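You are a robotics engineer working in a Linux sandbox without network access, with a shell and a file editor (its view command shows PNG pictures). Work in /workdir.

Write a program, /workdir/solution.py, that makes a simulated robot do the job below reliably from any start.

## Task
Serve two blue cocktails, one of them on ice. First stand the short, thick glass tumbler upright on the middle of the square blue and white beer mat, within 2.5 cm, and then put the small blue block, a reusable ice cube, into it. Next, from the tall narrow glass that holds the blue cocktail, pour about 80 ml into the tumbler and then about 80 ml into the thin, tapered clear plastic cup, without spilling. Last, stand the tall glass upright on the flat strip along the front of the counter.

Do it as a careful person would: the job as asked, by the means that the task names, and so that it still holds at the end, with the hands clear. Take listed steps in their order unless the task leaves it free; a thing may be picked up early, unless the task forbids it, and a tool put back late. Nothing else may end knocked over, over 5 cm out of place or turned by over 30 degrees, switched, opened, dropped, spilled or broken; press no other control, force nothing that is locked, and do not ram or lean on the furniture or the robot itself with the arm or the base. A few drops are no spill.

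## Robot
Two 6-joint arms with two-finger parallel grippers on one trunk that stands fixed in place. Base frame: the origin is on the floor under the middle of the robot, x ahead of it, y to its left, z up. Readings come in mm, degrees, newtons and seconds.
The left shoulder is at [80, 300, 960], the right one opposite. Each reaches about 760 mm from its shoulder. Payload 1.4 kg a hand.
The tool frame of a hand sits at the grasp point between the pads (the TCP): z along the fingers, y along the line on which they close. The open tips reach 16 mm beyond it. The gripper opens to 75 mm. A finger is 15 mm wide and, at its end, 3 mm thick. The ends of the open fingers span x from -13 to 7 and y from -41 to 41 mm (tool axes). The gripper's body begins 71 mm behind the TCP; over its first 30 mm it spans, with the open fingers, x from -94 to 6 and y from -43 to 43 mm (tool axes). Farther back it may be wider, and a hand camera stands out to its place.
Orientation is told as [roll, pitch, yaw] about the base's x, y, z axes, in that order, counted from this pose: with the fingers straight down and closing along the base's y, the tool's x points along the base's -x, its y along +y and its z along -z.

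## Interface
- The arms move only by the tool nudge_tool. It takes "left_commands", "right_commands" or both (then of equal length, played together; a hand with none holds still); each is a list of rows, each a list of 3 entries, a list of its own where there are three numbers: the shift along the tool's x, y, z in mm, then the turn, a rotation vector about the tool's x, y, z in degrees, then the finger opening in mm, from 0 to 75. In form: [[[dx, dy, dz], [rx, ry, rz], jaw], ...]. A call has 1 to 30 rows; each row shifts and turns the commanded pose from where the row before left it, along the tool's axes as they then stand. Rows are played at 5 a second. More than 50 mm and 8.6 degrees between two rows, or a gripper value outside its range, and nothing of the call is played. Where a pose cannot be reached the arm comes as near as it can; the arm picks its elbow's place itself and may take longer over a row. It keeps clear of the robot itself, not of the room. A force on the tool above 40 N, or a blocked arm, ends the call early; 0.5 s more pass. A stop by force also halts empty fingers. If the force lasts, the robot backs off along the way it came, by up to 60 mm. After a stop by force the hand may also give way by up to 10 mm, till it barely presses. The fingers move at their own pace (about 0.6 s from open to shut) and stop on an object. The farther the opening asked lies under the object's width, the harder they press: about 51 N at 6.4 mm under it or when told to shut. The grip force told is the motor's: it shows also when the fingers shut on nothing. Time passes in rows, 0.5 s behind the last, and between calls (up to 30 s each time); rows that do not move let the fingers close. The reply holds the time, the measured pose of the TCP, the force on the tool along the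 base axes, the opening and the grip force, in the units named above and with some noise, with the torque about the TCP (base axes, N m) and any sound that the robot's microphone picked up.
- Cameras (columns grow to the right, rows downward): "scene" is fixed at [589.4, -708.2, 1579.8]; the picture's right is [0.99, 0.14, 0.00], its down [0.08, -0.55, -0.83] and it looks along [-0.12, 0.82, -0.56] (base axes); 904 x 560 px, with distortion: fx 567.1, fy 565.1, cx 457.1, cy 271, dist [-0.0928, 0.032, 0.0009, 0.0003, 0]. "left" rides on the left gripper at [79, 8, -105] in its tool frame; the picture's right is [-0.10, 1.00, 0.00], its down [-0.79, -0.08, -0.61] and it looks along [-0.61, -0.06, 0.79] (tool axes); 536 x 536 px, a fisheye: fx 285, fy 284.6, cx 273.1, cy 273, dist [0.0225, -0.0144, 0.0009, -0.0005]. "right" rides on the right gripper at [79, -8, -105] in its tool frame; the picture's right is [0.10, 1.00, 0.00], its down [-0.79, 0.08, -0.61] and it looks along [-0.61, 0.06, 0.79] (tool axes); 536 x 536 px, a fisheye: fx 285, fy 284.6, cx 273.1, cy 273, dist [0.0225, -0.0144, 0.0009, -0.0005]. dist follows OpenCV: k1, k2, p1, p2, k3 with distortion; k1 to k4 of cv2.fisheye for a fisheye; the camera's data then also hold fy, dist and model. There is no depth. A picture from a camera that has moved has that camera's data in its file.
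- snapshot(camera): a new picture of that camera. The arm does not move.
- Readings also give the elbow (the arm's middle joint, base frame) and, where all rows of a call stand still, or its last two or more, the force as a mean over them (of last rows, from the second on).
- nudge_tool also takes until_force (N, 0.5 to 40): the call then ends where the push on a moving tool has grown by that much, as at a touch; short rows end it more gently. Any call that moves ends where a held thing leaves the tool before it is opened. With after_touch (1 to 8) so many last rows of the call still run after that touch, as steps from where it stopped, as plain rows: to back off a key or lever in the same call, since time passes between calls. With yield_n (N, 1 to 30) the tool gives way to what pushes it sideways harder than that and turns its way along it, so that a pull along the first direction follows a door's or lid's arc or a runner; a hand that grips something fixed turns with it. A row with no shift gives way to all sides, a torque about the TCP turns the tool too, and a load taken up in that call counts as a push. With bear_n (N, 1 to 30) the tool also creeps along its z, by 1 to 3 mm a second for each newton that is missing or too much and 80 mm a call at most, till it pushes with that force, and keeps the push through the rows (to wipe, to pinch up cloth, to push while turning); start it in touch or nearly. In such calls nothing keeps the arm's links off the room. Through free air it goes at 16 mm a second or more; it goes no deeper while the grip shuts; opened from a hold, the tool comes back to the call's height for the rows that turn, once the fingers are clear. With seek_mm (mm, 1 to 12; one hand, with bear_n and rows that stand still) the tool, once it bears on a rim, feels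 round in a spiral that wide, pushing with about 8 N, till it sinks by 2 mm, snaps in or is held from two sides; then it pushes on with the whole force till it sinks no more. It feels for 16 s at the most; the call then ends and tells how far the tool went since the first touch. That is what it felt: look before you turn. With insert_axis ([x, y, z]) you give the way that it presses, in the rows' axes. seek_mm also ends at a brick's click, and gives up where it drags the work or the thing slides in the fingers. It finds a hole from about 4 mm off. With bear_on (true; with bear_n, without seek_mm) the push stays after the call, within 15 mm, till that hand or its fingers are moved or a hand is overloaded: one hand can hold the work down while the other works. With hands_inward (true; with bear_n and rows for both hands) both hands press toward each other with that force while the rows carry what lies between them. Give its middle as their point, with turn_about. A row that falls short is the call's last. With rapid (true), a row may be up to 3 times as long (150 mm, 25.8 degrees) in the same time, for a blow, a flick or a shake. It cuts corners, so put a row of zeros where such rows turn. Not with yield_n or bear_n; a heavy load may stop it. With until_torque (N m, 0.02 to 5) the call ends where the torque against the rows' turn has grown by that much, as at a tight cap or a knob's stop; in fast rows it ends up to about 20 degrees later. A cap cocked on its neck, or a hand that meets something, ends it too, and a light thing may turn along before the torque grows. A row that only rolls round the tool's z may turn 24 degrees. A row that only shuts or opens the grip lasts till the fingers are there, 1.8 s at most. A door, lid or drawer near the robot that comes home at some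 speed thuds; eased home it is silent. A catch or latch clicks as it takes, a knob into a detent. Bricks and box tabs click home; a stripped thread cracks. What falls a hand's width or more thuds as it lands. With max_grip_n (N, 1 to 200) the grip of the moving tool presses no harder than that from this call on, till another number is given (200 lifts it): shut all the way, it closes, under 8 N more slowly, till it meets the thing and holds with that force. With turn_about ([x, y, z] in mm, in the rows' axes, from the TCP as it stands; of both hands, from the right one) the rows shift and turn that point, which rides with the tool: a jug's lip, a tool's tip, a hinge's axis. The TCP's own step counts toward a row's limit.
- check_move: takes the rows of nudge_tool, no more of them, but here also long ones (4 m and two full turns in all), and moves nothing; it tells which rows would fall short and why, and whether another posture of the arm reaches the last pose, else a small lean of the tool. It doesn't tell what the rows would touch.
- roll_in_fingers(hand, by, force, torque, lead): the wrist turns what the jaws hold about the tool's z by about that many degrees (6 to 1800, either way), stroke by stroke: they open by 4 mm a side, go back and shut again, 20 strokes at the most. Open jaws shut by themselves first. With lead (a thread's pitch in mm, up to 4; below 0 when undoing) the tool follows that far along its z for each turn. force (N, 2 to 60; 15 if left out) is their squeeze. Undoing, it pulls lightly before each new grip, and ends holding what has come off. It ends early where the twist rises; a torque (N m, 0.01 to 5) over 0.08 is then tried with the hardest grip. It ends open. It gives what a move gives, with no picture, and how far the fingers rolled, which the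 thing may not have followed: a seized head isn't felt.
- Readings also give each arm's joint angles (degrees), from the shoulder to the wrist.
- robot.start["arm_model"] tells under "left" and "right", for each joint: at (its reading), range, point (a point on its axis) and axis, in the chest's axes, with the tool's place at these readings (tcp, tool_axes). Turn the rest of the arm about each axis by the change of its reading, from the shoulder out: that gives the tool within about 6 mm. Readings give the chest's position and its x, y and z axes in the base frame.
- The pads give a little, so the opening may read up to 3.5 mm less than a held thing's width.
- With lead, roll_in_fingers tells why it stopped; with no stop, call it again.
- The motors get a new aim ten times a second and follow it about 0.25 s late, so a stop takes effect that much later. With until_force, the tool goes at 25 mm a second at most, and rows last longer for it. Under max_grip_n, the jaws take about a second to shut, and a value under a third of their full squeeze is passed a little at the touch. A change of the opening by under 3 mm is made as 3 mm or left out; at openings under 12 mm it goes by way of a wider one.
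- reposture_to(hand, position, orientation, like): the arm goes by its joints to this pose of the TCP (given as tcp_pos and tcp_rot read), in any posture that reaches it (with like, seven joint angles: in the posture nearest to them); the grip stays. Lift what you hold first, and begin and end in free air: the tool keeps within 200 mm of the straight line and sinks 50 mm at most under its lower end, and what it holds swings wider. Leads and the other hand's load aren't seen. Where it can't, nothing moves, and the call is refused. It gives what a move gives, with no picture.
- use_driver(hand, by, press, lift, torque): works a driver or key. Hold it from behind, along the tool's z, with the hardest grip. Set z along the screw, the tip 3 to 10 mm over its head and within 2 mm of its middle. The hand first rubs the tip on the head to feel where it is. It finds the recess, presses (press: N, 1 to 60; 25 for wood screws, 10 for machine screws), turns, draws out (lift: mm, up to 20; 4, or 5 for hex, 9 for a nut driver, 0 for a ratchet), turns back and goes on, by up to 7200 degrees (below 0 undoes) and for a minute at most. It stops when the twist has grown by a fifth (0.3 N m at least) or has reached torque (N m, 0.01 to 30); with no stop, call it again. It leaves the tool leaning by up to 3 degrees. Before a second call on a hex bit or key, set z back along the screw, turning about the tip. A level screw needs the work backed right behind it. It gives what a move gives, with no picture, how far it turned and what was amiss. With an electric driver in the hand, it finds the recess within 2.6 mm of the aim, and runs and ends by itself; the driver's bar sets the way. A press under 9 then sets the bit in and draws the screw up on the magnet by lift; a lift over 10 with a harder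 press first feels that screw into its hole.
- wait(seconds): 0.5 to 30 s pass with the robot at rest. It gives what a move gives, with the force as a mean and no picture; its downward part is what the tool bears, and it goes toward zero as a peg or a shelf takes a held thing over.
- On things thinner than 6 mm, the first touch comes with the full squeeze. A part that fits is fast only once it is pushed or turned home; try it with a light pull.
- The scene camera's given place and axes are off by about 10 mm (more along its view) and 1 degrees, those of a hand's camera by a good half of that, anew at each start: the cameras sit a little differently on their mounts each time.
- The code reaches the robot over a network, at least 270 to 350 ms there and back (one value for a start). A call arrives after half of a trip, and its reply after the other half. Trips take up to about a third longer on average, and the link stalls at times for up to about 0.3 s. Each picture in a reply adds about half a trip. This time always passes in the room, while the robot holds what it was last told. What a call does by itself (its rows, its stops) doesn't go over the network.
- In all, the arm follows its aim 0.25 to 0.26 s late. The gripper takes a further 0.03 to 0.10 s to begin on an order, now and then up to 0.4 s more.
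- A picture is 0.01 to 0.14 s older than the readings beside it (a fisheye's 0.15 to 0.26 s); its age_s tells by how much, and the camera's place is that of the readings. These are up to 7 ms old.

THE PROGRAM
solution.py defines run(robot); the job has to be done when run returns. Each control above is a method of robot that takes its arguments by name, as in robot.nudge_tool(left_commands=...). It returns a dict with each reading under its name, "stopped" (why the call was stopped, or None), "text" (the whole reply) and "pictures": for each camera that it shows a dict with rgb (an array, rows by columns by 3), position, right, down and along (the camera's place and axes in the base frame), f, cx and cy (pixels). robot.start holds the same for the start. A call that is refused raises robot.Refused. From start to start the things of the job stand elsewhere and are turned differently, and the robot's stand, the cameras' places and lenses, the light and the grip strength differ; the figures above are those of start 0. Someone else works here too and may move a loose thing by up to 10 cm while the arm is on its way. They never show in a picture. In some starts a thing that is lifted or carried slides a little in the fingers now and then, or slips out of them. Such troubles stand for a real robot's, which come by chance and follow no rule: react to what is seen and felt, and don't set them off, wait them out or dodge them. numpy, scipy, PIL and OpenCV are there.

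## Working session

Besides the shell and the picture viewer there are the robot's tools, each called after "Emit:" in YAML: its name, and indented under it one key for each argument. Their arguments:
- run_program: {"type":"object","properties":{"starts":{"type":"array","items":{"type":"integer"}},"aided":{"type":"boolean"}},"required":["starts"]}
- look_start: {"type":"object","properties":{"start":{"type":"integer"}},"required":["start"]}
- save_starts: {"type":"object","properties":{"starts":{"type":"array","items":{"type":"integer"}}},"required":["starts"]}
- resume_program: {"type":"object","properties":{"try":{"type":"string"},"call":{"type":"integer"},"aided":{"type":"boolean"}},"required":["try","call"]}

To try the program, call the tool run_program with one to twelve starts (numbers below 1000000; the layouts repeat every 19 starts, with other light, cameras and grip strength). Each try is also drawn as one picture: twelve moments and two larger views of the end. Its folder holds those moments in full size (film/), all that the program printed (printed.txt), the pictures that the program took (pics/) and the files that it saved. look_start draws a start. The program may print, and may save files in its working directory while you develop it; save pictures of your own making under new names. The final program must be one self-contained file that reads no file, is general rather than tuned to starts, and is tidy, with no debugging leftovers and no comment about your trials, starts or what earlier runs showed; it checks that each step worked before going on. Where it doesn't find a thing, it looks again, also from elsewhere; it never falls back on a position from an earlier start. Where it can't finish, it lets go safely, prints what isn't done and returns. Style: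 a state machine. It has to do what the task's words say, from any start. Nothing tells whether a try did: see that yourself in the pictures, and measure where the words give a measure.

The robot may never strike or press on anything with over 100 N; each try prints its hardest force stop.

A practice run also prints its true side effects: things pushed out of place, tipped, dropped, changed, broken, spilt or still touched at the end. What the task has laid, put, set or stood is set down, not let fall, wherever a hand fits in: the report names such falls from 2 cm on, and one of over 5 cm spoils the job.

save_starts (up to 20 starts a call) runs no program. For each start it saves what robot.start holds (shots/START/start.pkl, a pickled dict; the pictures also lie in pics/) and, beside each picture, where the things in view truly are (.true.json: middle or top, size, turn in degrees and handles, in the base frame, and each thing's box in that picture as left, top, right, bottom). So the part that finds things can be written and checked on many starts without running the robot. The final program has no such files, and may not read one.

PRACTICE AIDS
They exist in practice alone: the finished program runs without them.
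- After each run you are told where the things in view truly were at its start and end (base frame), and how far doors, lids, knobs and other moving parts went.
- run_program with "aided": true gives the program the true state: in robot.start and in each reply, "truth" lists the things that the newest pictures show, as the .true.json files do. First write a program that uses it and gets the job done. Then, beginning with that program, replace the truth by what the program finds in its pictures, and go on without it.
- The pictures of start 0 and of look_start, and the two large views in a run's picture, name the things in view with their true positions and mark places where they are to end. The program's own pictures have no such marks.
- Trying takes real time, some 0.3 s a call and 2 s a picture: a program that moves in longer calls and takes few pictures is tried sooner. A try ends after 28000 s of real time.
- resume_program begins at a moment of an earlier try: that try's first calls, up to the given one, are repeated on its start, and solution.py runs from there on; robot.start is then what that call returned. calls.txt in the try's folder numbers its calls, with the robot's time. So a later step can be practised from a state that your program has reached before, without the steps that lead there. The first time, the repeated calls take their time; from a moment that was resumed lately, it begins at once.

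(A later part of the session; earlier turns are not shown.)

```bash
cd /workdir && cat > /tmp/t.py <<'E'
import sys; sys.path.insert(0,'dev')
from truepose import *
m=module()
class R: pass
d,T=shot(0); r=R(); r.start=d
H=[m.Hand(r,'left',1),m.Hand(r,'right',-1)]; W=m.Map(H); P=m.Planner(W); h=H[1]
W.confirmed=set(m.SHAPES)
F=m.both_fingers(m.FINGER,61); F=np.concatenate([F]+[(F[:,None]*a+F[None]*(1-a))[(F[:,None,1]*F[None,:,1]>0)&(np.abs(F[:,None,2]-F[None,:,2])<24)] for a in(.25,.5)])
tl=np.array([0,15,30,42,55,70,84])
for pitch,grip in((70,80),(75,88),(80,96),(85,103),(90,112)):
    A=m.attitude(0,pitch); L=m.Load('glass',(-grip*m.UP)@A,A.T,pitch,61)
    for aside in (45,60,68,75,82,90):
        out='%d %d %d'%(pitch,grip,aside)
        for t in('tumbler','cup'):
            for rad in range(780,500,-5):
                W.places={}; W.put(t,[60+rad,-300,0,0],.1)
                e=max((h.ease(*m.Pour(t,sw+aside,sw).poses(W,L,tl),L).min(),sw) for sw in range(-60,61,6))
                if e[0]>3: break
            out+=' | %s %d sw %d'%(t,rad,e[1])
        X,AX=m.Pour(t,aside,0).poses(W,L,tl); B=m.posed(F,X,AX); sc=[]
        for k in (4,5,6):
            lip=X[k]+AX[k]@(L.foot+150*L.axes[:,2]+31*m.heading(aside)@A); ax=AX[k]@L.axes[:,2]
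            S=np.array([lip+m.heading(aside)*v*tt-m.UP*4900*tt*tt for v in(0,100,200,300) for tt in np.linspace(0,.1,20)])
            sc.append(np.linalg.norm(B[k][:,None]-S,axis=2).min())
        print(out,'stream',np.round(sc),'rim',W.gaps(B).min(1)[3:].round(),'cam',(grip+(A@[79,0,-105])[2]).round())
E
python3 /tmp/t.py
```

```text
70 80 45 | tumbler 605 sw 30 | cup 615 sw 30 stream [35. 35. 35.] rim [18. 21. 25. 27.] cam 42.0
70 80 60 | tumbler 655 sw 12 | cup 665 sw 12 stream [28. 28. 28.] rim [15. 15. 17. 17.] cam 42.0
70 80 68 | tumbler 675 sw 0 | cup 685 sw 6 stream [24. 24. 24.] rim [16. 13. 13. 12.] cam 42.0
70 80 75 | tumbler 685 sw -6 | cup 700 sw -6 stream [20. 20. 20.] rim [17. 11. 11.  8.] cam 42.0
70 80 82 | tumbler 690 sw -18 | cup 705 sw -18 stream [16. 16. 16.] rim [17. 10.  6.  4.] cam 42.0
70 80 90 | tumbler 685 sw -30 | cup 700 sw -30 stream [11. 11. 12.] rim [14.  5.  1. -2.] cam 42.0
75 88 45 | tumbler 615 sw 30 | cup 625 sw 30 stream [39. 39. 39.] rim [20. 17. 22. 27.] cam 39.0
75 88 60 | tumbler 665 sw 12 | cup 675 sw 12 stream [31. 31. 31.] rim [17. 13. 16. 20.] cam 39.0
75 88 68 | tumbler 685 sw 6 | cup 700 sw 6 stream [27. 27. 27.] rim [17. 11. 13. 16.] cam 39.0
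75 88 75 | tumbler 700 sw -6 | cup 710 sw -6 stream [24. 24. 24.] rim [17. 11. 12. 11.] cam 39.0
75 88 82 | tumbler 710 sw -18 | cup 715 sw -18 stream [20. 20. 20.] rim [18. 11.  8.  5.] cam 39.0
75 88 90 | tumbler 705 sw -30 | cup 715 sw -30 stream [14. 16. 16.] rim [15.  6.  2. -1.] cam 39.0
80 96 45 | tumbler 625 sw 36 | cup 635 sw 36 stream [39. 39. 39.] rim [21. 13. 17. 23.] cam 36.0
80 96 60 | tumbler 675 sw 18 | cup 690 sw 18 stream [32. 33. 33.] rim [18. 10. 13. 18.] cam 36.0
80 96 68 | tumbler 700 sw 6 | cup 710 sw 6 stream [28. 29. 29.] rim [18. 10. 12. 16.] cam 36.0
80 96 75 | tumbler 715 sw -6 | cup 720 sw -6 stream [24. 26. 26.] rim [18. 11. 11. 13.] cam 36.0
80 96 82 | tumbler 720 sw -18 | cup 730 sw -12 stream [20. 22. 23.] rim [19. 11. 10.  7.] cam 36.0
80 96 90 | tumbler 720 sw -30 | cup 725 sw -24 stream [15. 17. 19.] rim [17.  8.  3.  0.] cam 36.0
85 103 45 | tumbler 630 sw 36 | cup 640 sw 36 stream [34. 36. 36.] rim [24. 13. 13. 18.] cam 33.0
85 103 60 | tumbler 690 sw 18 | cup 695 sw 18 stream [28. 31. 31.] rim [22. 10. 10. 15.] cam 33.0
85 103 68 | tumbler 710 sw 6 | cup 720 sw 6 stream [25. 28. 28.] rim [22. 10. 10. 14.] cam 33.0
85 103 75 | tumbler 725 sw -6 | cup 730 sw 0 stream [22. 25. 25.] rim [23. 11. 11. 14.] cam 33.0
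85 103 82 | tumbler 730 sw -12 | cup 740 sw -12 stream [19. 21. 22.] rim [24. 12. 11.  9.] cam 33.0
85 103 90 | tumbler 730 sw -30 | cup 740 sw -24 stream [14. 17. 18.] rim [19.  8.  5.  2.] cam 33.0
90 112 45 | tumbler 630 sw 36 | cup 645 sw 36 stream [26. 30. 30.] rim [31. 14. 13. 15.] cam 33.0
90 112 60 | tumbler 695 sw 18 | cup 700 sw 18 stream [22. 25. 25.] rim [30. 11. 10. 13.] cam 33.0
90 112 68 | tumbler 715 sw 6 | cup 725 sw 6 stream [19. 22. 23.] rim [30. 11. 10. 13.] cam 33.0
90 112 75 | tumbler 730 sw -6 | cup 740 sw 0 stream [17. 19. 21.] rim [30. 12. 11. 13.] cam 33.0
90 112 82 | tumbler 740 sw -12 | cup 750 sw -12 stream [14. 17. 19.] rim [28. 12. 11. 11.] cam 33.0
90 112 90 | tumbler 740 sw -24 | cup 750 sw -24 stream [11. 14. 16.] rim [22.  8.  5.  3.] cam 33.0
```

```bash
cd /workdir && python3 - <<'E'
p='src/h_plan.py'; s=open(p).read()
s=s.replace("GLASS_PITCH, GLASS_GRIP = 70.0, 80.0","GLASS_PITCH, GLASS_GRIP = 75.0, 88.0")
s=s.replace("[195, 55, 39, 28, 22]","[195, 58, 44, 33, 28]")
s=s.replace("np.arange(-60, 61, 12), (-60, -45, 45, 60))","np.arange(-60, 61, 10), (-76, -68, -60, 60, 68, 76))")
s=s.replace('''                comfort = min(comfort, 10, (others.min() - 6) / 2,
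                              self.clearance(hand, positions, axes, 62, ignore=["glass"]).min() / 2)
            merit = comfort - 0.02 * abs(swing) + 0.1 * abs(aside)''','''                comfort = min(comfort, 10, (others.min() - 6) / 2)
            merit = comfort - 0.02 * abs(swing) - 0.1 * abs(abs(aside) - 66)''')
s=s.replace("55, 70, 86]","55, 70, 84]")
open(p,'w').write(s)
E
cat > /tmp/t.py <<'E'
import sys; sys.path.insert(0,'dev')
from truepose import *
m=module()
class R: pass
for s in (2,15):
    d,T=shot(s); r=R(); r.start=d
    H=[m.Hand(r,'left',1),m.Hand(r,'right',-1)]; W=m.Map(H); P=m.Planner(W)
    for n in m.SHAPES: W.put(n,tplace(T[NM[n]]),4); W.confirmed.add(n)
    W.put('tumbler',W.places['mat'],4)
    for h in H:
        pl=W.places['cube']; X,A,pi=m.grasp_poses('cube',pl,0); print(s,h.name)
        for p in np.unique(pi):
            k=np.flatnonzero(pi==p); c=P.comfort(h,X[k],A[k],70,ignore=['cube']); i=k[0]
            L=m.Load('cube',(pl[:3]-X[i])@A[i],A[i].T,p,0); f=W.top('mat')+40*m.UP
            AX=m.attitude(m.bearing(f-h.arm.base)+np.arange(-90,91,15),p); Y=f-AX@L.foot
            print(p,c.max().round(),'ease',h.ease(Y+30*m.UP,AX,L).round().astype(int),'clear',P.clearance(h,Y,AX,52,None,['cube','tumbler']).round().astype(int))
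E
python3 /tmp/t.py; python3 dev/tplan.py | cut -c1-150
```

```text
2 left
17.0 10.0 ease [-13 -12 -12 -12 -12 -12 -12 -12 -12 -12 -12 -12 -13] clear [15 15 15 15 19 20 14 12 18  3  2  2  2]
24.0 10.0 ease [-14 -12 -12 -12 -12 -12 -12 -12 -12 -12 -12 -12 -14] clear [ 22  22  22  18  19  21  11   6  11  -6 -13 -13  -7]
30.0 10.0 ease [-15 -12 -12 -12 -12 -12 -12 -12 -12 -12 -12 -12 -15] clear [ 30  27  26  21  19  21  10   2   5  -4 -26 -26  -6]
36.0 10.0 ease [-16 -12 -12 -12 -12 -12 -12 -12 -12 -12 -12 -12 -16] clear [ 37  33  29  25  20  21  11  -1   0  -5 -25 -26  -6]
42.0 10.0 ease [-17 -12 -12 -12 -12 -12 -12 -12 -12 -12 -12 -12 -17] clear [ 45  38  31  28  21  20  12  -2  -4  -4 -23 -24  -6]
48.0 10.0 ease [-19 -12 -12 -12 -12 -12 -12 -12 -12 -12 -12 -12 -19] clear [ 45  39  34  29  23  19  12  -3  -7  -3 -28 -29  -4]
54.0 9.0 ease [-21 -12 -12 -12 -12 -12 -12 -12 -12 -12 -12 -12 -21] clear [ 46  40  36  32  26  19  12  -3 -11 -11 -24 -25 -11]
2 right
17.0 10.0 ease [-20 -16 -12 -12 -12 -12 -12 -12 -12 -12 -12 -16 -20] clear [18 21 14 12 17  5  2  2  2 17 13 13 18]
24.0 10.0 ease [-21 -15 -12 -12 -12 -12 -12 -12 -12 -12 -12 -15 -21] clear [ 18  21  12   6   9  -2 -13 -13 -11  13   6   9  19]
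30.0 10.0 ease [-22 -15 -12 -12  -7   9  12   9  -7 -12 -12 -15 -22] clear [ 19  22  12   2   3   0 -26 -26 -10   7   1   8  19]
36.0 10.0 ease [-23 -14 -12   3  21  29  31  29  21   3 -12 -14 -23] clear [ 21  21  13   1  -1  -1 -23 -28  -8   2  -2   8  19]
42.0 10.0 ease [-25 -14 -12  22  36  42  44  42  35  22 -12 -14 -25] clear [ 22  20  14   0  -5   0 -22 -26 -10  -2  -4   9  20]
48.0 10.0 ease [-27 -13   7  34  47  53  55  53  47  34   7 -13 -27] clear [ 24  19  14  -1  -8  -1 -25 -32  -8  -6  -5   9  19]
54.0 9.0 ease [-30 -13  21  44  57  63  65  63  57  44  20 -13 -30] clear [ 28  20  14  -1 -11 -11 -21 -28 -11 -11  -6  10  18]
15 left
17.0 -5.0 ease [-16 -12 -12 -12 -12 -12 -12 -12 -12 -12 -12 -12 -16] clear [34 50 54 50 44 45 27  5  2  2 15 41 44]
24.0 -4.0 ease [-17 -12 -12 -12 -12 -12 -12 -12 -12 -12 -12 -12 -17] clear [ 40  52  54  50  41  39  23  -7 -13 -13   8  39  39]
30.0 -2.0 ease [-18 -12 -12 -12 -12 -12 -12 -12 -12 -12 -12 -12 -18] clear [ 45  54  53  51  39  35  23  -9 -26 -24   8  35  36]
36.0 -3.0 ease [-19 -12 -12 -12 -12 -12 -12 -12 -12 -12 -12 -12 -19] clear [ 50  56  54  51  38  30  24 -10 -40 -26   8  26  34]
42.0 -4.0 ease [-20 -12 -12 -12 -12 -12 -12 -12 -12 -12 -12 -12 -20] clear [ 56  59  54  52  38  24  16 -10 -42 -26   8  18  32]
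48.0 -4.0 ease [-22 -12 -12 -12 -12   3  10   3 -12 -12 -12 -12 -22] clear [ 61  61  55  52  37  21   9 -10 -43 -26   8  14  31]
54.0 -3.0 ease [-25 -12 -12 -12  14  27  31  27  14 -12 -12 -12 -25] clear [ 66  64  56  51  37  20   4 -10 -43 -26   3  11  28]
15 right
17.0 -14.0 ease [-16 -12 -12 -12 -12 -12 -12 -12 -12 -12 -12 -12 -16] clear [44 45 30  7  2  2 13 38 44 46 54 52 44]
24.0 -14.0 ease [-16 -12 -12 -12 -12 -12 -12 -12 -12 -12 -12 -12 -16] clear [ 42  39  26  -4 -13 -13   5  36  39  44  54  52  46]
30.0 -14.0 ease [-17 -12 -12 -12 -12 -12 -12 -12 -12 -12 -12 -12 -17] clear [ 40  35  27  -6 -26 -26   4  35  36  43  54  53  50]
36.0 -14.0 ease [-18 -12 -12 -12 -12 -12 -12 -12 -12 -12 -12 -12 -18] clear [ 39  31  25  -6 -38 -29   4  26  33  43  55  54  53]
42.0 -14.0 ease [-20 -12 -12 -12 -12 -12 -12 -12 -12 -12 -12 -12 -20] clear [ 39  26  16  -6 -39 -30   4  18  31  43  54  55  57]
48.0 -14.0 ease [-22 -12 -12 -12 -12 -12 -12 -12 -12 -12 -12 -12 -22] clear [ 37  23  10  -6 -40 -30   4  12  29  44  53  57  60]
54.0 -14.0 ease [-24 -12 -12 -12   0  20  24  20   0 -12 -12 -12 -24] clear [ 28  23   5  -6 -40 -30   4   9  29  44  53  60  65]
 0 tum  left p52 c10.0 | cube  left p48 c 5.5 | glass right az  11 m 5.3 | tum dir -42 az  26 c10.0 | cup dir  76 az   8 c 9.2 0.3s 
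 1 tum  left p60 c10.0 | cube right p42 c10.0 | glass right az -16 m 5.4 | tum dir -45 az  23 c10.0 | cup dir  72 az   4 c 9.5 0.3s 
 2 tum right p52 c10.0 | cube NONE            | glass right az -18 m 5.4 | tum dir -53 az  15 c10.0 | cup dir  68 az  -0 c 9.5 0.4s {'mat': (561, -169
 3 tum right p45 c10.0 | cube right p42 c10.0 | glass right az -17 m 5.4 | tum dir -53 az  15 c10.0 | cup dir  63 az  -5 c 9.5 0.3s 
 4 tum right p60 c10.0 | cube right p30 c10.0 | glass right az -16 m 5.4 | tum dir -56 az  12 c10.0 | cup dir  72 az   4 c 9.2 0.3s 
 5 tum right p52 c10.0 | cube right p24 c10.0 | glass right az -16 m 5.4 | tum dir -59 az   9 c10.0 | cup dir  68 az  -0 c 9.3 0.3s 
 6 tum  left p60 c 7.4 | cube right p54 c10.0 | glass right az -13 m 5.4 | tum dir -44 az  24 c10.0 | cup dir  76 az   8 c 9.2 0.4s 
 7 tum  left p45 c10.0 | cube  left p42 c10.0 | glass right az -18 m 5.4 | tum dir -38 az  30 c10.0 | cup dir  76 az   8 c 9.5 0.4s 
 8 tum  left p52 c10.0 | cube  left p54 c10.0 | glass right az -14 m 5.4 | tum dir -34 az  34 c 9.8 | cup dir -68 az  -0 c 9.4 0.4s 
 9 tum  left p52 c10.0 | cube  left p54 c10.0 | glass right az -15 m 5.4 | tum dir -42 az  26 c10.0 | cup dir  72 az   4 c 9.5 0.3s 
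10 tum  left p45 c10.0 | cube  left p36 c10.0 | glass right az -16 m 5.4 | tum dir -27 az  41 c10.0 | cup dir  68 az  -0 c 9.3 0.4s 
11 tum  left p52 c10.0 | cube right p48 c10.0 | glass right az -18 m 5.4 | tum dir -41 az  27 c10.0 | cup dir  82 az  14 c 9.4 0.4s 
12 tum  left p52 c10.0 | cube right p30 c10.0 | glass right az -16 m 5.4 | tum dir -44 az  24 c10.0 | cup dir  72 az   4 c 9.3 0.4s 
13 tum  left p52 c10.0 | cube  left p36 c10.0 | glass right az -12 m 5.4 | tum dir -33 az  35 c10.0 | cup dir  85 az  17 c 9.5 0.3s 
14 tum  left p45 c10.0 | cube  left p48 c10.0 | glass right az -12 m 5.4 | tum dir -39 az  29 c10.0 | cup dir -50 az  18 c 9.4 0.4s 
15 tum  left p52 c10.0 | cube NONE            | glass right az -16 m 5.4 | tum dir -38 az  30 c10.0 | cup dir -68 az  -0 c 9.4 0.3s {'mat': (597, 12),
16 tum  left p52 c10.0 | cube right p42 c10.0 | glass right az   6 m 5.3 | tum dir -46 az  22 c10.0 | cup dir  85 az  17 c 9.3 0.3s 
17 tum right p45 c10.0 | cube right p17 c 6.5 | glass right az -10 m 5.4 | tum dir -58 az  10 c10.0 | cup dir -73 az  -5 c 9.3 0.4s 
18 tum right p52 c10.0 | cube right p48 c 6.3 | glass right az -18 m 5.4 | tum dir -43 az  25 c10.0 | cup dir  68 az  -0 c 9.5 0.4s 
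```

```bash
cd /workdir && python3 - <<'E'
p='src/h_plan.py'; s=open(p).read()
s=s.replace('"cube": 70.0','"cube": 62.0')
s=s.replace("combinations(place[3] + np.arange(4) * 90, (17, 24, 30, 36, 42, 48, 54))","combinations(place[3] + np.arange(4) * 90, (17, 24, 30, 35, 40, 44, 48, 52, 56))")
s=s.replace("np.arange(len(feet)), np.arange(-60, 61, 10))","np.arange(len(feet)), np.arange(-70, 71, 7))")
open(p,'w').write(s)
E
cat > src/i_level.py <<'E'


# ---------------------------------------------------------------- the cocktail in the tall glass

BORE, GLASS_FLOOR = 29.0, 12.0   # inner radius of the tall glass, and the thickness of its bottom


def volume_at(level):
    return np.pi * BORE ** 2 * (level - GLASS_FLOOR) / 1000


def brimming_tilt(volume):
    """The tilt at which the tall glass just holds a volume (ml)."""
    tilts, chords = np.linspace(89, 0, 357), np.linspace(-0.995, 0.995, 200)
    depths = GLASS.height - GLASS_FLOOR - BORE * (1 - chords) * np.tan(np.radians(tilts))[:, None]
    volumes = np.maximum(depths, 0) @ np.sqrt(1 - chords ** 2) * 0.02 * BORE ** 2 / 1000
    return float(np.interp(volume, volumes, tilts))


def read_level(view, load, up, low, high):
    """The cocktail's level between two bounds, and how clearly it shows. The view and `up` are in tool axes."""
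    eye, up = (view.position - load.foot) @ load.axes, up @ load.axes
    arc = (BORE + 1) * heading(bearing(eye) + np.linspace(-55, 55, 45))
    arc[:, 2] = -arc @ up / up[2]
    levels = np.arange(max(low, GLASS_FLOOR + 3), high, 0.2)
    logs = [np.log(part + 8) for part in cv2.split(cv2.GaussianBlur(view.rgb, (0, 0), 0.7))]
    above, below = (view.project(posed(arc + (levels + side)[:, None, None] * UP, load.foot, load.axes))
                    for side in (0.8, -0.8))
    red, green, blue = steps = np.array([sample(part, below) - sample(part, above) for part in logs])
    scores = (np.clip(((green + blue) / 2 - red) / 0.15, -1, 1) + 0.5 * np.tanh(np.abs(steps).mean(0) / 0.2)).mean(1)
    best = np.argmax(scores)
    mass = np.maximum(scores - 0.7 * scores[best], 0) * (np.abs(levels - levels[best]) < 1.6) + 1e-9
    return float(mass @ levels / mass.sum()), float(scores[best])
E
cat > src/j_crew.py <<'E'


# ---------------------------------------------------------------- looking, taking and setting down

class Crew:
    """The two hands and the scene camera, with what they do for more than one step of the job."""

    HELD_WIDTHS = {"tumbler": (0.8, 14.0), "cube": (39.0, 50.0), "glass": (55.0, 67.0)}

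    def __init__(self, robot):
        self.hands = [Hand(robot, "left", 1), Hand(robot, "right", -1)]
        self.scene = SceneCamera(robot)
        self.world = Map([self.scene, *self.hands])
        self.planner = Planner(self.world)
        self.hand = self.hands[1]   # the one at work; the other is parked

    # -- going about

    @staticmethod
    def rest(hand):
        return np.array([311.0, 367.0 * hand.side, 1075.0]), attitude(15 * hand.side, 25)

    def go(self, pose):
        hand = self.hand
        if np.linalg.norm(pose[0] - hand.aim[0]) + 100 * np.linalg.norm(pose[1] - hand.aim[1]) > 0.5:
            speed, rate = (110.0, 25.0) if hand.load else (170.0, 35.0)
            hand.move(self.planner.route(hand, pose), speed, rate, trim=hand.trim if hand.load else 0 * hand.trim)
            self.check_hold()

    def park(self):
        self.go(self.rest(self.hand))

    def use(self, hand):
        if hand is not self.hand:
            self.park()
            self.hand = hand

    # -- looking

    def spot(self, view, name, region, least):
        """Seeks a thing in a region of a view and enters it on the map. Returns whether it was found."""
        world, shape, clean = self.world, SHAPES[name], copy.copy(view)
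        others = world.places.keys() - {name, "mat"}
        clean.usable = view.usable.copy()
        for other in others - {"cube"}:
            ring = view.project(world.places[other][:3] + SHAPES[other].outline(None)[0])
            cv2.polylines(clean.usable, [np.rint(ring).astype(np.int32)], True, 0, 5)
            if name == "mat":
                clean.hide(view.project(world.places[other][:3] + 0.9 * SHAPES[other].hull()), 0)
        lifts, leeway = ((-16, 0, 16), 30) if view.fisheye else ((0,), 55 if shape.height < 50 else 35)
        for sighting in find(clean, shape, region, lifts, leeway):
            crowded = name != "mat" and any(flat_distance(sighting.place, world.places[other])
                                            < shape.radius + SHAPES[other].radius - 22 for other in others)
            if sighting.score >= least and not crowded:
                world.absorb(view, name, sighting)
                return True
        return False

    def update(self, view, name, far=True):
        """Seeks a thing where the map has it, then farther off. Returns whether it was found."""
        middle, corners = self.world.places[name][:2], np.array([[-1], [1]])
        return (self.spot(view, name, middle + corners * min(25 + 2 * self.world.doubt(name), 70), 0.55)
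                or far and self.spot(view, name, middle + corners * 130, 0.68))

    def glance(self):
        """Brings the map up to date from the scene camera. The cup is too faint for that."""
        view = self.scene.look()
        for name in SHAPES:
            if name != "cup" and name in self.world.places:
                self.update(view, name)
            elif name != "cup" and name not in self.world.confirmed:
                self.spot(view, name, WORK_AREA, 0.6)
        return view

    def observe(self, wanted=None):
        """Takes a picture with the hand at work and notes all that shows well. Returns it and the names found."""
        hand, world, found = self.hand, self.world, set()
        world.loosen(hand, 0.12)
        view = hand.look()
        position, axes = hand.pose()
        for name in [name for name in SHAPES if name in world.places]:
            share, distance, slope = self.planner.sights(hand, position[None], axes[None], name, world.places[name])
            if name == wanted or share > 0.6 and distance < 450 and slope > SHAPES[name].lowest_view:
                if self.update(view, name):
                    found.add(name)
        world.confirmed |= found
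        return view, found

    def inspect(self, name, near):
        """Looks at a thing from about a pose and, if it doesn't show, again from elsewhere. Returns the view."""
        for higher in (0, 70, 140):
            pose, cost = self.planner.vantage(self.hand, name, self.world.places[name], raised(near, higher))
            if cost < np.inf:
                self.go(pose)
                view, found = self.observe(name)
                if name in found:
                    return view
            self.glance()
        self.world.forget(name)
        raise Setback(f"the {name} can't be seen where it stood")

    def search(self, name, scene):
        """Looks for a thing from above: where the map has it, where the scene camera suggests, then all over."""
        shape, world, looked = SHAPES[name], self.world, []
        level = COUNTER + shape.foot
        guesses = [world.places[name].copy()] if name in world.places else []
        guesses += shape.candidates(scene, WORK_AREA, np.array([level]), 3)
        guesses += list(np.stack(combinations((690, 480), (-200, 0, 200, -400, 400), [level], [0]), 1))
        for guess in guesses:
            if any(flat_distance(guess, done) < 70 for done in looked):
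                continue
            looked.append(guess)
            hands = [self.hand] if self.hand.load else self.hands
            options = [(*self.planner.vantage(hand, name, guess, hand.aim), hand) for hand in hands]
            pose, cost, hand = min(options, key=lambda option: option[1] + (option[2] is not self.hand))
            if cost < np.inf:
                self.use(hand)
                self.go(pose)
                view, found = self.observe()
                if name not in found:
                    world.forget(name)
                if name in found or self.spot(view, name, guess[:2] + [[-130], [130]], 0.6):
                    world.confirmed.add(name)
                    return
        raise Setback(f"the {name} can't be found")

    # -- taking and setting down

    def check_hold(self):
        hand = self.hand
        if hand.load and hand.width() < max(hand.load.width - 5, 0.4 * hand.load.width):
            raise Setback(f"the {hand.load.name} slipped out")

    def pick(self, name, onward):
        """Takes a thing and lifts it, with a grasp from which the job can go on (see Planner.grasp)."""
        world, planner, hands = self.world, self.planner, self.hands
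        for _ in range(4):
            grasp = planner.grasp(hands, name, onward)
            if not grasp:
                raise Setback(f"the {name} can't be taken")
            self.use(grasp.hand)
            hand, before = self.hand, world.places[name].copy()
            hand.grip(OPENINGS[name])
            self.inspect(name, grasp.ready)
            grasp = planner.grasp([hand], name, onward)
            if grasp and flat_distance(before, world.places[name]) < 25:
                break
        else:
            raise Setback(f"the {name} doesn't stay put")
        self.go(grasp.ready)
        hand.settle()
        self.before_grasp(name)
        hand.move([grasp.pose], speed=60.0)
        hand.settle(tries=2)
        position, axes = hand.pose()
        foot = (world.places[name][:3] - position) @ axes
        foot[1] = grasp.load.foot[1]
        width, (narrowest, widest) = hand.grip(0.0), self.HELD_WIDTHS[name]
        if not narrowest < width < widest:
            hand.grip(OPENINGS[name])
            hand.move([grasp.ready], speed=60.0)
            raise Setback(f"the fingers missed the {name}")
        hand.load = grasp.load._replace(foot=foot, width=width)
        hand.centre = hand.load.centre()
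        self.taken_from = world.places.pop(name)
        world.loosen(hand, 0.2)
        hand.move([raised(grasp.pose, LIFT)], speed=30.0, weight=SHAPES[name].weight)
        self.check_hold()
        hand.settle(4.0, 2.0, tries=2)

    def before_grasp(self, name):
        if name == "glass":
            self.hand.look()

    def set_down(self, pose):
        """Stands the load down at a pose of the tool, lets go and draws back."""
        hand, name = self.hand, self.hand.load.name
        self.go(raised(pose, LIFT))
        hand.settle(3.0, 1.5, tries=2)
        hand.move([raised(pose, 6)], speed=40.0)
        hand.settle(3.0, 1.5, tries=1)
        hand.move([raised(pose, -6)], speed=15.0, weight=0.0, trim=np.zeros(6))
        self.check_hold()
        position, axes = hand.pose()
        hand.grip(OPENINGS[name])
        self.world.put(name, np.r_[position + axes @ hand.load.foot, bearing(axes @ hand.load.axes[:, 0])], 6.0)
        self.unload()
        hand.move([(position, axes), (position + retreat(name, axes), axes)], speed=60.0)

    def unload(self):
        self.hand.load = None
        self.world.loosen(self.hand, 0.2)

    def stand_at(self, spots):
        """Stands the load on the handiest of some spots."""
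        pose, comfort = self.planner.placing(self.hand, self.hand.load, spots) if len(spots) else (None, -1)
        if comfort < 0:
            raise Setback(f"there is no place for the {self.hand.load.name}")
        self.set_down(pose)
E
cat > src/k_job.py <<'E'


# ---------------------------------------------------------------- the job

class Job:
    """The state machine. Each state is a method that returns the next state, or None at the end."""

    SERVING = 80.0   # ml
    SETBACKS = 10

    def __init__(self, robot):
        self.robot, self.crew = robot, Crew(robot)
        self.world, self.planner = self.crew.world, self.crew.planner
        self.strip = None                           # an x that lies well on the counter's front strip
        self.iced = self.glass_stood = False
        self.served = {"tumbler": 0.0, "cup": 0.0}  # ml
        self.volume = None                          # ml in the tall glass
        self.lag = 0.0                              # tilt that a pour needs beyond the reckoned one
        self.setbacks = 0

    def run(self):
        state = self.prepare
        while state:
            try:
                state = state()
            except (Setback, self.robot.Refused) as setback:
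                print(f"Setback: {setback}")
                self.setbacks += 1
                state = (self.recover if self.setbacks < self.SETBACKS
                         else self.give_up if self.setbacks < self.SETBACKS + 3 else None)
        for step in self.undone():
            print(f"Not done: {step}")

    # -- what is left to do

    def off_mat(self):
        places = self.world.places
        return flat_distance(places["tumbler"], places["mat"]) if {"tumbler", "mat"} <= places.keys() else np.inf

    def thirsty(self):
        return [name for name, served in self.served.items() if served < self.SERVING - 7]

    def undone(self):
        return (["standing the tumbler on the mat"] * (self.off_mat() > 20)
                + ["putting the ice cube into the tumbler"] * (not self.iced)
                + [f"pouring into the {name}" for name in self.thirsty()]
                + ["standing the tall glass on the strip"] * (not self.glass_stood))

    def choose(self):
        """The first step that isn't done."""
        load = self.crew.hand.load
        if self.world.confirmed != SHAPES.keys():
            return self.survey
        if load and load.name == "glass":
            return self.pour if self.iced and self.thirsty() else self.stand_glass
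        if load:
            return self.place_tumbler if load.name == "tumbler" else self.lower_cube
        if self.off_mat() > 14:
            return self.take_tumbler
        if not self.iced:
            return self.take_cube
        return self.take_glass if self.thirsty() or not self.glass_stood else self.finish

    # -- states

    def prepare(self):
        for hand in self.crew.hands:
            position, axes = hand.aim
            hand.move([(at_height(position, max(position[2], 1000)), axes), self.crew.rest(hand)])
            hand.calibrate()
        return self.survey

    def survey(self):
        scene = self.crew.glance()
        for name in ("glass", "tumbler", "mat", "cube", "cup"):
            if name not in self.world.confirmed:
                self.crew.search(name, scene)
        if self.strip is None:
            self.strip = np.mean([self.world.places[name][0] for name in ("glass", "tumbler", "mat", "cube")])
        return self.choose()

    def take(self, name, onward):
        """Picks a thing up; where that can't be done, first moves the tall glass away or the thing nearer."""
        crew, planner, places = self.crew, self.planner, self.world.places
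        crew.glance()
        if planner.grasp(crew.hands, name, onward):
            return crew.pick(name, onward)
        spots = planner.free_spots(name, [self.strip - 40, self.strip], np.arange(-120, 121, 30))
        if name != "glass":
            glass = places.pop("glass")
            if planner.grasp(crew.hands, name, onward):
                spots = planner.free_spots("glass", [self.strip], np.arange(-480, 121, 30))
                spots = spots[[min(flat_distance(spot, places[k]) for k in (name, "mat")) > 200 for spot in spots]]
                name = "glass"
            places["glass"] = glass
        if not len(spots):
            raise Setback(f"there is no room for the {name}")
        crew.pick(name, lambda hand, load: planner.placing(hand, load, spots)[1])
        crew.stand_at(spots)

    def take_tumbler(self):
        self.take("tumbler", lambda hand, load: self.planner.placing(hand, load, [self.world.top("mat")])[1])
        return self.choose()

    def place_tumbler(self):
        crew, hand = self.crew, self.crew.hand
        for _ in range(3):
            before = self.world.top("mat")
            crew.inspect("mat", raised(self.planner.placing(hand, hand.load, [before])[0], LIFT))
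            if flat_distance(before, self.world.top("mat")) < 25:
                break
        crew.stand_at([self.world.top("mat")])
        crew.inspect("tumbler", hand.aim)
        return self.choose()

    def cube_placing(self, hand, load):
        return self.planner.placing(hand, load, [self.world.top("tumbler") - 45 * UP], ["tumbler"])

    def take_cube(self):
        self.take("cube", lambda hand, load: self.cube_placing(hand, load)[1])
        return self.choose()

    def lower_cube(self):
        crew, hand = self.crew, self.crew.hand
        for _ in range(4):
            pose, comfort = self.cube_placing(hand, hand.load)
            if comfort < 0:
                raise Setback("the tumbler is out of reach")
            view = crew.inspect("tumbler", raised(pose, 65))
            self.measure_cube(view)
            axes = pose[1]
            hover = self.world.top("tumbler") + 12 * UP - axes @ hand.load.foot, axes
            if flat_distance(hover[0], hand.pose()[0]) < 20:
                break
        crew.go(raised(hover, 6))
        hand.move([hover], speed=40.0)
        hand.settle(1.5, 1.2)
        opening = hand.load.width + 7
        depth = self.room_for_fingers(hover, opening)
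        hand.move([raised(hover, -depth / 2)], speed=40.0)
        hand.settle(2.0, 2.0, tries=1)
        hand.move([raised(hover, -depth)], speed=30.0)
        crew.check_hold()
        if hand.error()[0][2] < -14:
            hand.move([raised(hover, 6)], speed=40.0, trim=np.zeros(6))
            raise Setback("the cube caught on the rim")
        hand.grip(opening)
        crew.unload()
        hand.move([raised(hover, 6)], speed=60.0, weight=0.0)
        hand.grip(OPENINGS["cube"])
        crew.inspect("tumbler", hand.aim)
        self.iced = True
        return self.choose()

    def measure_cube(self, view):
        hand = self.crew.hand
        position, axes = hand.true_pose(view.read_pose, hand.offsets)
        place = np.r_[position + axes @ hand.load.foot, bearing(axes @ hand.load.axes[:, 0])]
        sighting = fit(hand.masked(view, hand.width(), None), CUBE, place, (20, 10, 4, 2, 1.5))
        self.cube_sighting = sighting, place
        if sighting.score > 0.5:
            frame = turn([*sighting.tilt, 0]) @ turn([0, 0, sighting.place[3]])
            foot = sighting.place[:3] + CUBE.height * (UP - frame[:, 2])
            hand.load = hand.load._replace(foot=(foot - position) @ axes, axes=axes.T @ frame)

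    def room_for_fingers(self, pose, opening):
        """How far the tool can sink from a pose before the fingers meet the tumbler's rim or the cube its floor."""
        layers = FINGER.reshape(-1, 6, 3)
        points = np.linspace(layers[:-1], layers[1:], 12).reshape(-1, 3)
        points = posed(both_fingers(points, opening), *pose) - self.world.top("tumbler")
        to_floor = (pose[0] + pose[1] @ self.crew.hand.load.foot)[2] - COUNTER - 18
        return min(points[np.hypot(points[:, 0], points[:, 1]) > 35.5, 2].min(), to_floor)

    def take_glass(self):
        def onward(hand, load):
            comforts = [self.planner.pour(hand, load, name)[1] for name in self.thirsty()] + [10]
            return min(comforts[0], max(min(comforts), 1))

        self.take("glass", onward)
        self.glass_stood = False
        return self.choose()

    def gauge(self, view, expected):
        """The volume in the held glass."""
        hand = self.crew.hand
        bounds = (55, 135) if expected is None else GLASS_FLOOR + (expected + np.array([-40, 40])) / volume_at(GLASS_FLOOR + 1)
        level, score = read_level(hand.in_tool_axes(view), hand.load, UP @ hand.pose()[1], *bounds)
        self.gauged = level, score
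        return volume_at(level)

    def pour(self):
        crew, hand, target = self.crew, self.crew.hand, self.thirsty()[0]
        for _ in range(3):
            before = self.world.top(target)
            pour, comfort = self.planner.pour(hand, hand.load, target)
            if comfort < 0:
                return self.stand_glass
            positions, axes = pour.poses(self.world, hand.load, np.zeros(1))
            crew.inspect(target, (positions[0], axes[0]))
            if flat_distance(before, self.world.top(target)) < 25:
                break
        positions, axes = pour.poses(self.world, hand.load, np.zeros(1))
        crew.go((positions[0], axes[0]))
        hand.settle(4.0, 1.0, tries=2)
        self.volume = self.gauge(hand.look(), self.volume)
        for short in (25, 0, 0, 0, 0):
            wanted = self.volume - (self.SERVING - short - self.served[target])
            tilt = self.tip(pour, brimming_tilt(self.volume) + self.lag - 6, brimming_tilt(wanted) + self.lag)
            volume = self.gauge(hand.look(), (wanted + self.volume) / 2 if self.volume - wanted < 30 else wanted)
            self.lag = tilt - brimming_tilt(volume)
            self.served[target] += self.volume - volume
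            self.volume = volume
            if target not in self.thirsty():
                return self.choose()
        raise Setback(f"too little runs into the {target}")

    def tip(self, pour, brink, tilt):
        """Tips the glass briskly to `brink`, slowly on to `tilt` and back upright. Returns the tilt it had."""
        crew, hand = self.crew, self.crew.hand

        def sweep(start, end, rate, **options):
            tilts = np.linspace(start, end, 2 + int(abs(end - start) / 4))[1:]
            hand.move(list(zip(*pour.poses(self.world, hand.load, tilts))), 110.0, rate, **options)
            crew.check_hold()

        def reached():
            return np.degrees(np.arccos((hand.pose()[1] @ hand.load.axes)[2, 2]))

        trim = hand.trim
        sweep(0, brink, 22.0)
        hand.settle(3.0, 1.0, tries=2)
        sweep(brink, tilt, 4.0)
        self.while_pouring()
        hand.reading = self.robot.wait(seconds=2.0)
        had = reached()
        sweep(tilt, 0, 25.0, trim=trim)
        hand.settle(4.0, 1.0, tries=1)
        return had

    def while_pouring(self):
        pass

    def stand_glass(self):
        crew = self.crew
        crew.glance()
        ys = np.arange(-480, 241, 30) if not self.thirsty() else np.arange(-90, 91, 30)
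        crew.stand_at(self.planner.free_spots("glass", [self.strip - 20, self.strip, self.strip + 20], ys))
        crew.inspect("glass", crew.hand.aim)
        self.glass_stood = not self.thirsty()
        return self.choose()

    def finish(self):
        self.crew.park()
        self.crew.glance()
        return self.choose() if self.off_mat() > 20 else None

    def recover(self):
        crew, hand = self.crew, self.crew.hand
        hand.reading = self.robot.wait(seconds=0.5)
        if hand.load and hand.width() < max(hand.load.width - 5, 0.4 * hand.load.width):
            self.world.forget(hand.load.name)
            crew.unload()
            hand.move([raised(hand.aim, 40)], speed=60.0, weight=0.0, trim=np.zeros(6))
        return self.choose()

    def give_up(self):
        if self.crew.hand.load:
            name = self.crew.hand.load.name
            self.crew.stand_at(self.planner.free_spots(name, [self.strip], np.arange(-480, 481, 30)))
        self.crew.park()


def run(robot):
    Job(robot).run()
E
cat > dev/devlog.py <<'E'


import pickle, time as _time, traceback
LOG = []
np.set_printoptions(precision=1, suppress=True, linewidth=200)
NM = {'tumbler': 'tumbler', 'glass': 'tall glass', 'cup': 'plastic cup', 'mat': 'beer mat', 'cube': 'small block'}
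JOB = []
class Rec:
    def __init__(s, robot):
        s.r = robot; s.start = robot.start; s.Refused = robot.Refused; s.tag = ''; s.truth = {}; s.n = 0; s.t = 0; s.stack = []
        s.add('start', {}, robot.start)
    def add(s, name, kw, r):
        d = {k: (v if k != 'pictures' else {c: {a: b for a, b in pc.items() if a != 'rgb'} for c, pc in v.items()}) for k, v in r.items()}
        d['call'] = name; d['kw'] = kw; d['tag'] = '/'.join(s.stack); d['n'] = s.n; s.t = r.get('time', s.t)
        if JOB:
            d['hands'] = {h.name: dict(command=h.command, aim=h.aim, weight=h.weight, centre=h.centre, offsets=h.offsets.copy(), mount=h.mount, stated=h.stated_mount, trim=h.trim,
                                       load=h.load and tuple(h.load), opening=h.opening) for h in JOB[0].crew.hands}
            d['places'] = {k: v.copy() for k, v in JOB[0].world.places.items()}; d['scene'] = JOB[0].crew.scene.offsets.copy(); d['volume'] = JOB[0].volume
        for t in r.get('truth', []): s.truth[t['name']] = t
        LOG.append(d)
    def __getattr__(s, name):
        def f(**kw):
            s.n += 1; r = getattr(s.r, name)(**kw); s.add(name, kw, r)
            if r.get('stopped'): say('STOPPED', r['stopped'])
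            for k in r:
                if 'sound' in k or 'hear' in k: say(k, r[k])
            return r
        return f
def say(*a):
    print('#%d t%.0f' % (REC.n, REC.t), *a, file=NOTES, flush=True)
def wrap(cls, name, after=None, loud=False):
    f = getattr(cls, name)
    def g(self, *a, **k):
        REC.stack.append(name)
        if loud: say('==' if cls is Job else '--', name, *[x for x in a if isinstance(x, (str, float))])
        try:
            r = f(self, *a, **k)
        except Setback as e:
            if not getattr(e, 'told', 0): say('SETBACK', e); e.told = 1
            raise
        finally:
            REC.stack.pop()
        if after: after(self, r, *a, **k)
        return r
    setattr(cls, name, g)
def tru(name):
    t = REC.truth.get(NM[name])
    return np.array([t['centre'][0], t['centre'][1], t['foot_top_z'][0]]) if t else np.zeros(3)
def a_absorb(w, r, view, name, s):
    say('  saw', getattr(view.eye, 'name', 'scene'), name, 'score %.2f' % s.score, 'z %.1f' % (s.place[2] - COUNTER - SHAPES[name].foot), 'tilt', s.tilt, 'd %.0f' % np.linalg.norm(view.position - s.place[:3]), 'map-true', (w.places[name][:3] - tru(name))[:2])
def a_spot(c, r, view, name, region, least):
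    if not r: say('  miss', getattr(view.eye, 'name', 'scene'), name, 'span %.0f' % np.ptp(np.array(region)[:, 0]))
def a_settle(h, r, *a, **k):
    say('  settled', h.name, 'at', h.aim[0].round(), 'err', *h.error(), 'trim', h.trim)
def a_pick(c, r, name, onward):
    say('  holds', name, c.hand.name, 'pitch', c.hand.load.pitch, 'az %.0f' % (bearing(c.hand.aim[1][:, 1]) - 90), 'width', c.hand.load.width, c.hand.width(), 'foot', c.hand.load.foot, 'offsets', c.hand.offsets)
def instrument(robot):
    global REC, NOTES
    NOTES = open('notes.txt', 'w'); REC = Rec(robot)
    for n in 'prepare survey take_tumbler place_tumbler take_cube lower_cube take_glass pour stand_glass finish recover give_up'.split(): wrap(Job, n, loud=True)
    wrap(Map, 'absorb', a_absorb); wrap(Crew, 'spot', a_spot); wrap(Hand, 'settle', a_settle); wrap(Crew, 'pick', a_pick, True)
    for n in 'search inspect set_down'.split(): wrap(Crew, n, loud=True)
    wrap(Hand, 'calibrate', lambda h, r: say('  mount', h.name, r, h.mount[0] - h.stated_mount[0]))
    wrap(Hand, 'grip', lambda h, r, o: say('  grip', o, '->', r, 'err', *h.error()))
    for cls, n, f in EXTRA: wrap(cls, n, f)
    job = Job(REC); JOB.append(job)
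    return job
EXTRA = [
    (Job, 'gauge', lambda j, r, *a: say('  GAUGE', r, 'expected', a[-1], getattr(j, 'gauged', ''))),
    (Job, 'tip', lambda j, r, *a: say('  TIP', a, 'had', r)),
    (Job, 'room_for_fingers', lambda j, r, *a: say('  depth', r)),
    (Job, 'measure_cube', lambda j, r, *a: say('  cube in hand', j.cube_sighting[0].score, j.cube_sighting[0].place - j.cube_sighting[1], j.cube_sighting[0].tilt)),
]
def finish_log():
    pickle.dump(LOG, open('log.pkl', 'wb'))
    if JOB: say('END', JOB[0].served, JOB[0].volume, 'setbacks', JOB[0].setbacks)
E
cat > dev/e5.py <<'E'


def run(robot):
    job = instrument(robot); Job.SETBACKS = 4
    Job.while_pouring = lambda j: (j.crew.hand.look(), j.crew.scene.look())
    try:
        job.run()
    except Exception:
        traceback.print_exc(); say(traceback.format_exc())
    finally:
        finish_log()
E
dev/mk.sh e5; python3 dev/tplan.py | grep NONE
cat > dev/fake.py <<'E'
"""kinematic dry run without pictures: perception replaced by the truth"""
import sys; sys.path.insert(0,'/workdir/dev')
from truepose import *
from scipy.spatial.transform import Rotation as Ro
def dry(s,rng=None,verbose=False):
    m=module(); d,T=shot(s); TR={n:tplace(T[NM[n]]) for n in m.SHAPES}
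    if rng is not None:
        for _ in range(100):
            n=rng.choice(['mat','cube','glass','tumbler']); p=TR[n]+np.r_[rng.uniform(30,100)*m.heading(rng.uniform(0,360)),rng.uniform(0,90)]
            if TR['cup'][0]-295<p[0]<TR['cup'][0]-75 and all(m.flat_distance(p,TR[o])>m.SHAPES[n].radius+m.SHAPES[o].radius+15 for o in TR if o!=n): TR[n]=p; break
    class R:
        Refused=KeyError; start=d; t=0; pics=0; hold=0
        def __init__(s): s.r=dict(d); s.P={h:(np.array(d[h+'_tcp_pos']),Ro.from_euler('xyz',d[h+'_tcp_rot'],degrees=True).as_matrix()@m.FINGERS_DOWN) for h in('left','right')}
        def nudge_tool(s,**kw):
            (k,rows),=[(k,v) for k,v in kw.items() if k.endswith('commands')]; h=k[:-9]; p,A=s.P[h]; assert 1<=len(rows)<=30
            H=J.crew.hands[h=='right']
            for a,b,w in rows:
                assert np.linalg.norm(a)<50 and np.linalg.norm(b)<8.6,(a,b); p=p+A@a; A=A@m.turn(b)
                e=H.arm.ease(H.arm.posture(p,A)[0])
                if e<-3: print('   ease',s_,round(e,1),p)
            s.P[h]=p,A; s.t+=len(rows)*.2+.8; s.r=dict(s.r,stopped=None,time=s.t)
            if H.load: p,A=H.arm.pose(H.arm.posture(p,A)[0]+H.arm.give(p,A,H.weight,H.centre))
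            s.r[h+'_tcp_pos']=p; s.r[h+'_tcp_rot']=Ro.from_matrix(A@m.FINGERS_DOWN).as_euler('xyz',degrees=True)
            if w<1:
                if not H.load: n=min(('tumbler','cube','glass'),key=lambda n:np.linalg.norm(J.world.top(n)-p) if n in J.world.places else 1e9); s.hold={'tumbler':4,'cube':43,'glass':61}[n]
                w=s.hold
            s.r[h+'_grip_width']=w; return s.r
        def wait(s,seconds): s.t+=seconds; return s.r
    s_=s; r=R(); J=m.Job(r); W=J.world; states=[]
    def see(n):
        W.put(n,W.places.get(n,TR[n]),5)
    def glance(c):
        r.pics+=1
        for n in TR:
            if n!='cup' and n not in W.confirmed: see(n)
    def observe(c,wanted=None):
        r.pics+=1; f=set(); p,A=c.hand.pose()
        for n in list(W.places):
            a,b,e=c.planner.sights(c.hand,p[None],A[None],n,W.places[n])
            if n==wanted or a>.6 and b<450 and e>m.SHAPES[n].lowest_view: f.add(n); see(n)
            if n==wanted and verbose: print('   look',n,a,b,e)
        W.confirmed|=f; return None,f
    m.Crew.glance=glance; m.Crew.observe=observe; m.Hand.calibrate=lambda h:True; m.Hand.look=lambda h:None
    m.Shape.candidates=lambda sh,*a:[TR[n] for n in TR if m.SHAPES[n] is sh]; m.Cube.candidates=m.Shape.candidates
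    m.Crew.spot=lambda c,v,n,*a:(see(n),True)[1]
    for k in('measure_cube','measure_glass','check_cube'): setattr(m.Job,k,lambda j,*a:True)
    V=[232]; m.Job.gauge=lambda j,v,e:V[0]
    tip=m.Job.tip
    def tip2(j,p,*a):
        o=tip(j,p,*a); V[0]=min(v for v in range(0,V[0]+1) if m.brimming_tilt(v)<=o or v==V[0]); return o
    m.Job.tip=tip2
    pick=m.Crew.pick
    def pick2(c,n,o): pick(c,n,o); states.append('%s:%s%d'%(n,c.hand.name[0],c.hand.load.pitch))
    m.Crew.pick=pick2
    room=m.Job.room_for_fingers
    def room2(j,pose,o):
        x=room(j,pose,o); states.append('fall %d'%((pose[0]+pose[1]@j.crew.hand.load.foot)[2]-x-916)); return x
    m.Job.room_for_fingers=room2
    t0=time.time(); J.run(); print(s,'t %.0f pics %d cpu %.1f'%(r.t,r.pics,time.time()-t0),states,'setbacks',J.setbacks,{n:TR[n][:2].round().tolist() for n in TR} if J.setbacks else '')
if __name__=='__main__':
    seed=int(sys.argv[1])
    for s in [int(a) for a in sys.argv[2:]] or range(19): dry(s,np.random.default_rng(seed*100+s) if seed else None,len(sys.argv)>2)
E
python3 dev/fake.py 0
```

```text
 2 tum right p52 c10.0 | cube NONE            | glass right az -18 m 5.4 | tum dir -53 az  15 c10.0 | cup dir  68 az  -0 c 9.5 0.4s {'mat': (561, -169), 'cube': (414, 22), 'glass': (466, -213), 'tumbler': (594, -20), 'cup': (700, -305)}
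15 tum  left p52 c10.0 | cube NONE            | glass right az -16 m 5.4 | tum dir -38 az  30 c10.0 | cup dir -68 az  -0 c 9.4 0.3s {'mat': (597, 12), 'cube': (476, 92), 'glass': (459, -1), 'tumbler': (602, 187), 'cup': (700, -305)}
0 t 207 pics 23 cpu 1.7 ['tumbler:l52', 'cube:l48', 'fall 26', 'glass:r75'] setbacks 0 
1 t 191 pics 23 cpu 1.5 ['tumbler:r60', 'cube:r40', 'fall 23', 'glass:r75'] setbacks 0 
2 t 214 pics 25 cpu 2.0 ['tumbler:r52', 'glass:r75', 'cube:r35', 'fall 21', 'glass:r75'] setbacks 0 
3 t 181 pics 23 cpu 1.5 ['tumbler:r45', 'cube:r44', 'fall 24', 'glass:r75'] setbacks 0 
4 t 196 pics 23 cpu 1.6 ['tumbler:r60', 'cube:r30', 'fall 19', 'glass:r75'] setbacks 0 
5 t 188 pics 23 cpu 1.7 ['tumbler:r52', 'cube:r24', 'fall 17', 'glass:r75'] setbacks 0 
6 t 203 pics 22 cpu 1.6 ['tumbler:l60', 'cube:r52', 'fall 28', 'glass:r75'] setbacks 0 
7 t 204 pics 24 cpu 2.0 ['tumbler:l45', 'cube:l40', 'fall 23', 'glass:r75'] setbacks 0 
8 t 196 pics 22 cpu 1.7 ['tumbler:l52', 'cube:l52', 'fall 28', 'glass:r75'] setbacks 0 
9 t 204 pics 20 cpu 1.8 ['tumbler:l52', 'cube:l56', 'fall 30', 'glass:r75'] setbacks 0 
10 t 200 pics 23 cpu 1.6 ['tumbler:l45', 'cube:l35', 'fall 21', 'glass:r75'] setbacks 0 
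11 t 198 pics 22 cpu 1.9 ['tumbler:l52', 'cube:r48', 'fall 26', 'glass:r75'] setbacks 0 
12 t 198 pics 22 cpu 2.0 ['tumbler:l52', 'cube:r30', 'fall 19', 'glass:r75'] setbacks 0 
13 t 197 pics 23 cpu 1.5 ['tumbler:l52', 'cube:l35', 'fall 21', 'glass:r75'] setbacks 0 
14 t 200 pics 24 cpu 1.8 ['tumbler:l45', 'cube:l44', 'fall 24', 'glass:r75'] setbacks 0 
15 t 222 pics 24 cpu 2.0 ['tumbler:l52', 'glass:l75', 'cube:l52', 'fall 28', 'glass:r75'] setbacks 0 
16 t 200 pics 23 cpu 1.6 ['tumbler:l52', 'cube:l48', 'fall 26', 'glass:r75'] setbacks 0 
17 t 195 pics 23 cpu 2.1 ['tumbler:r45', 'cube:r17', 'fall 15', 'glass:r75'] setbacks 0 
18 t 183 pics 23 cpu 2.0 ['tumbler:r52', 'cube:r48', 'fall 26', 'glass:r75'] setbacks 0 
```

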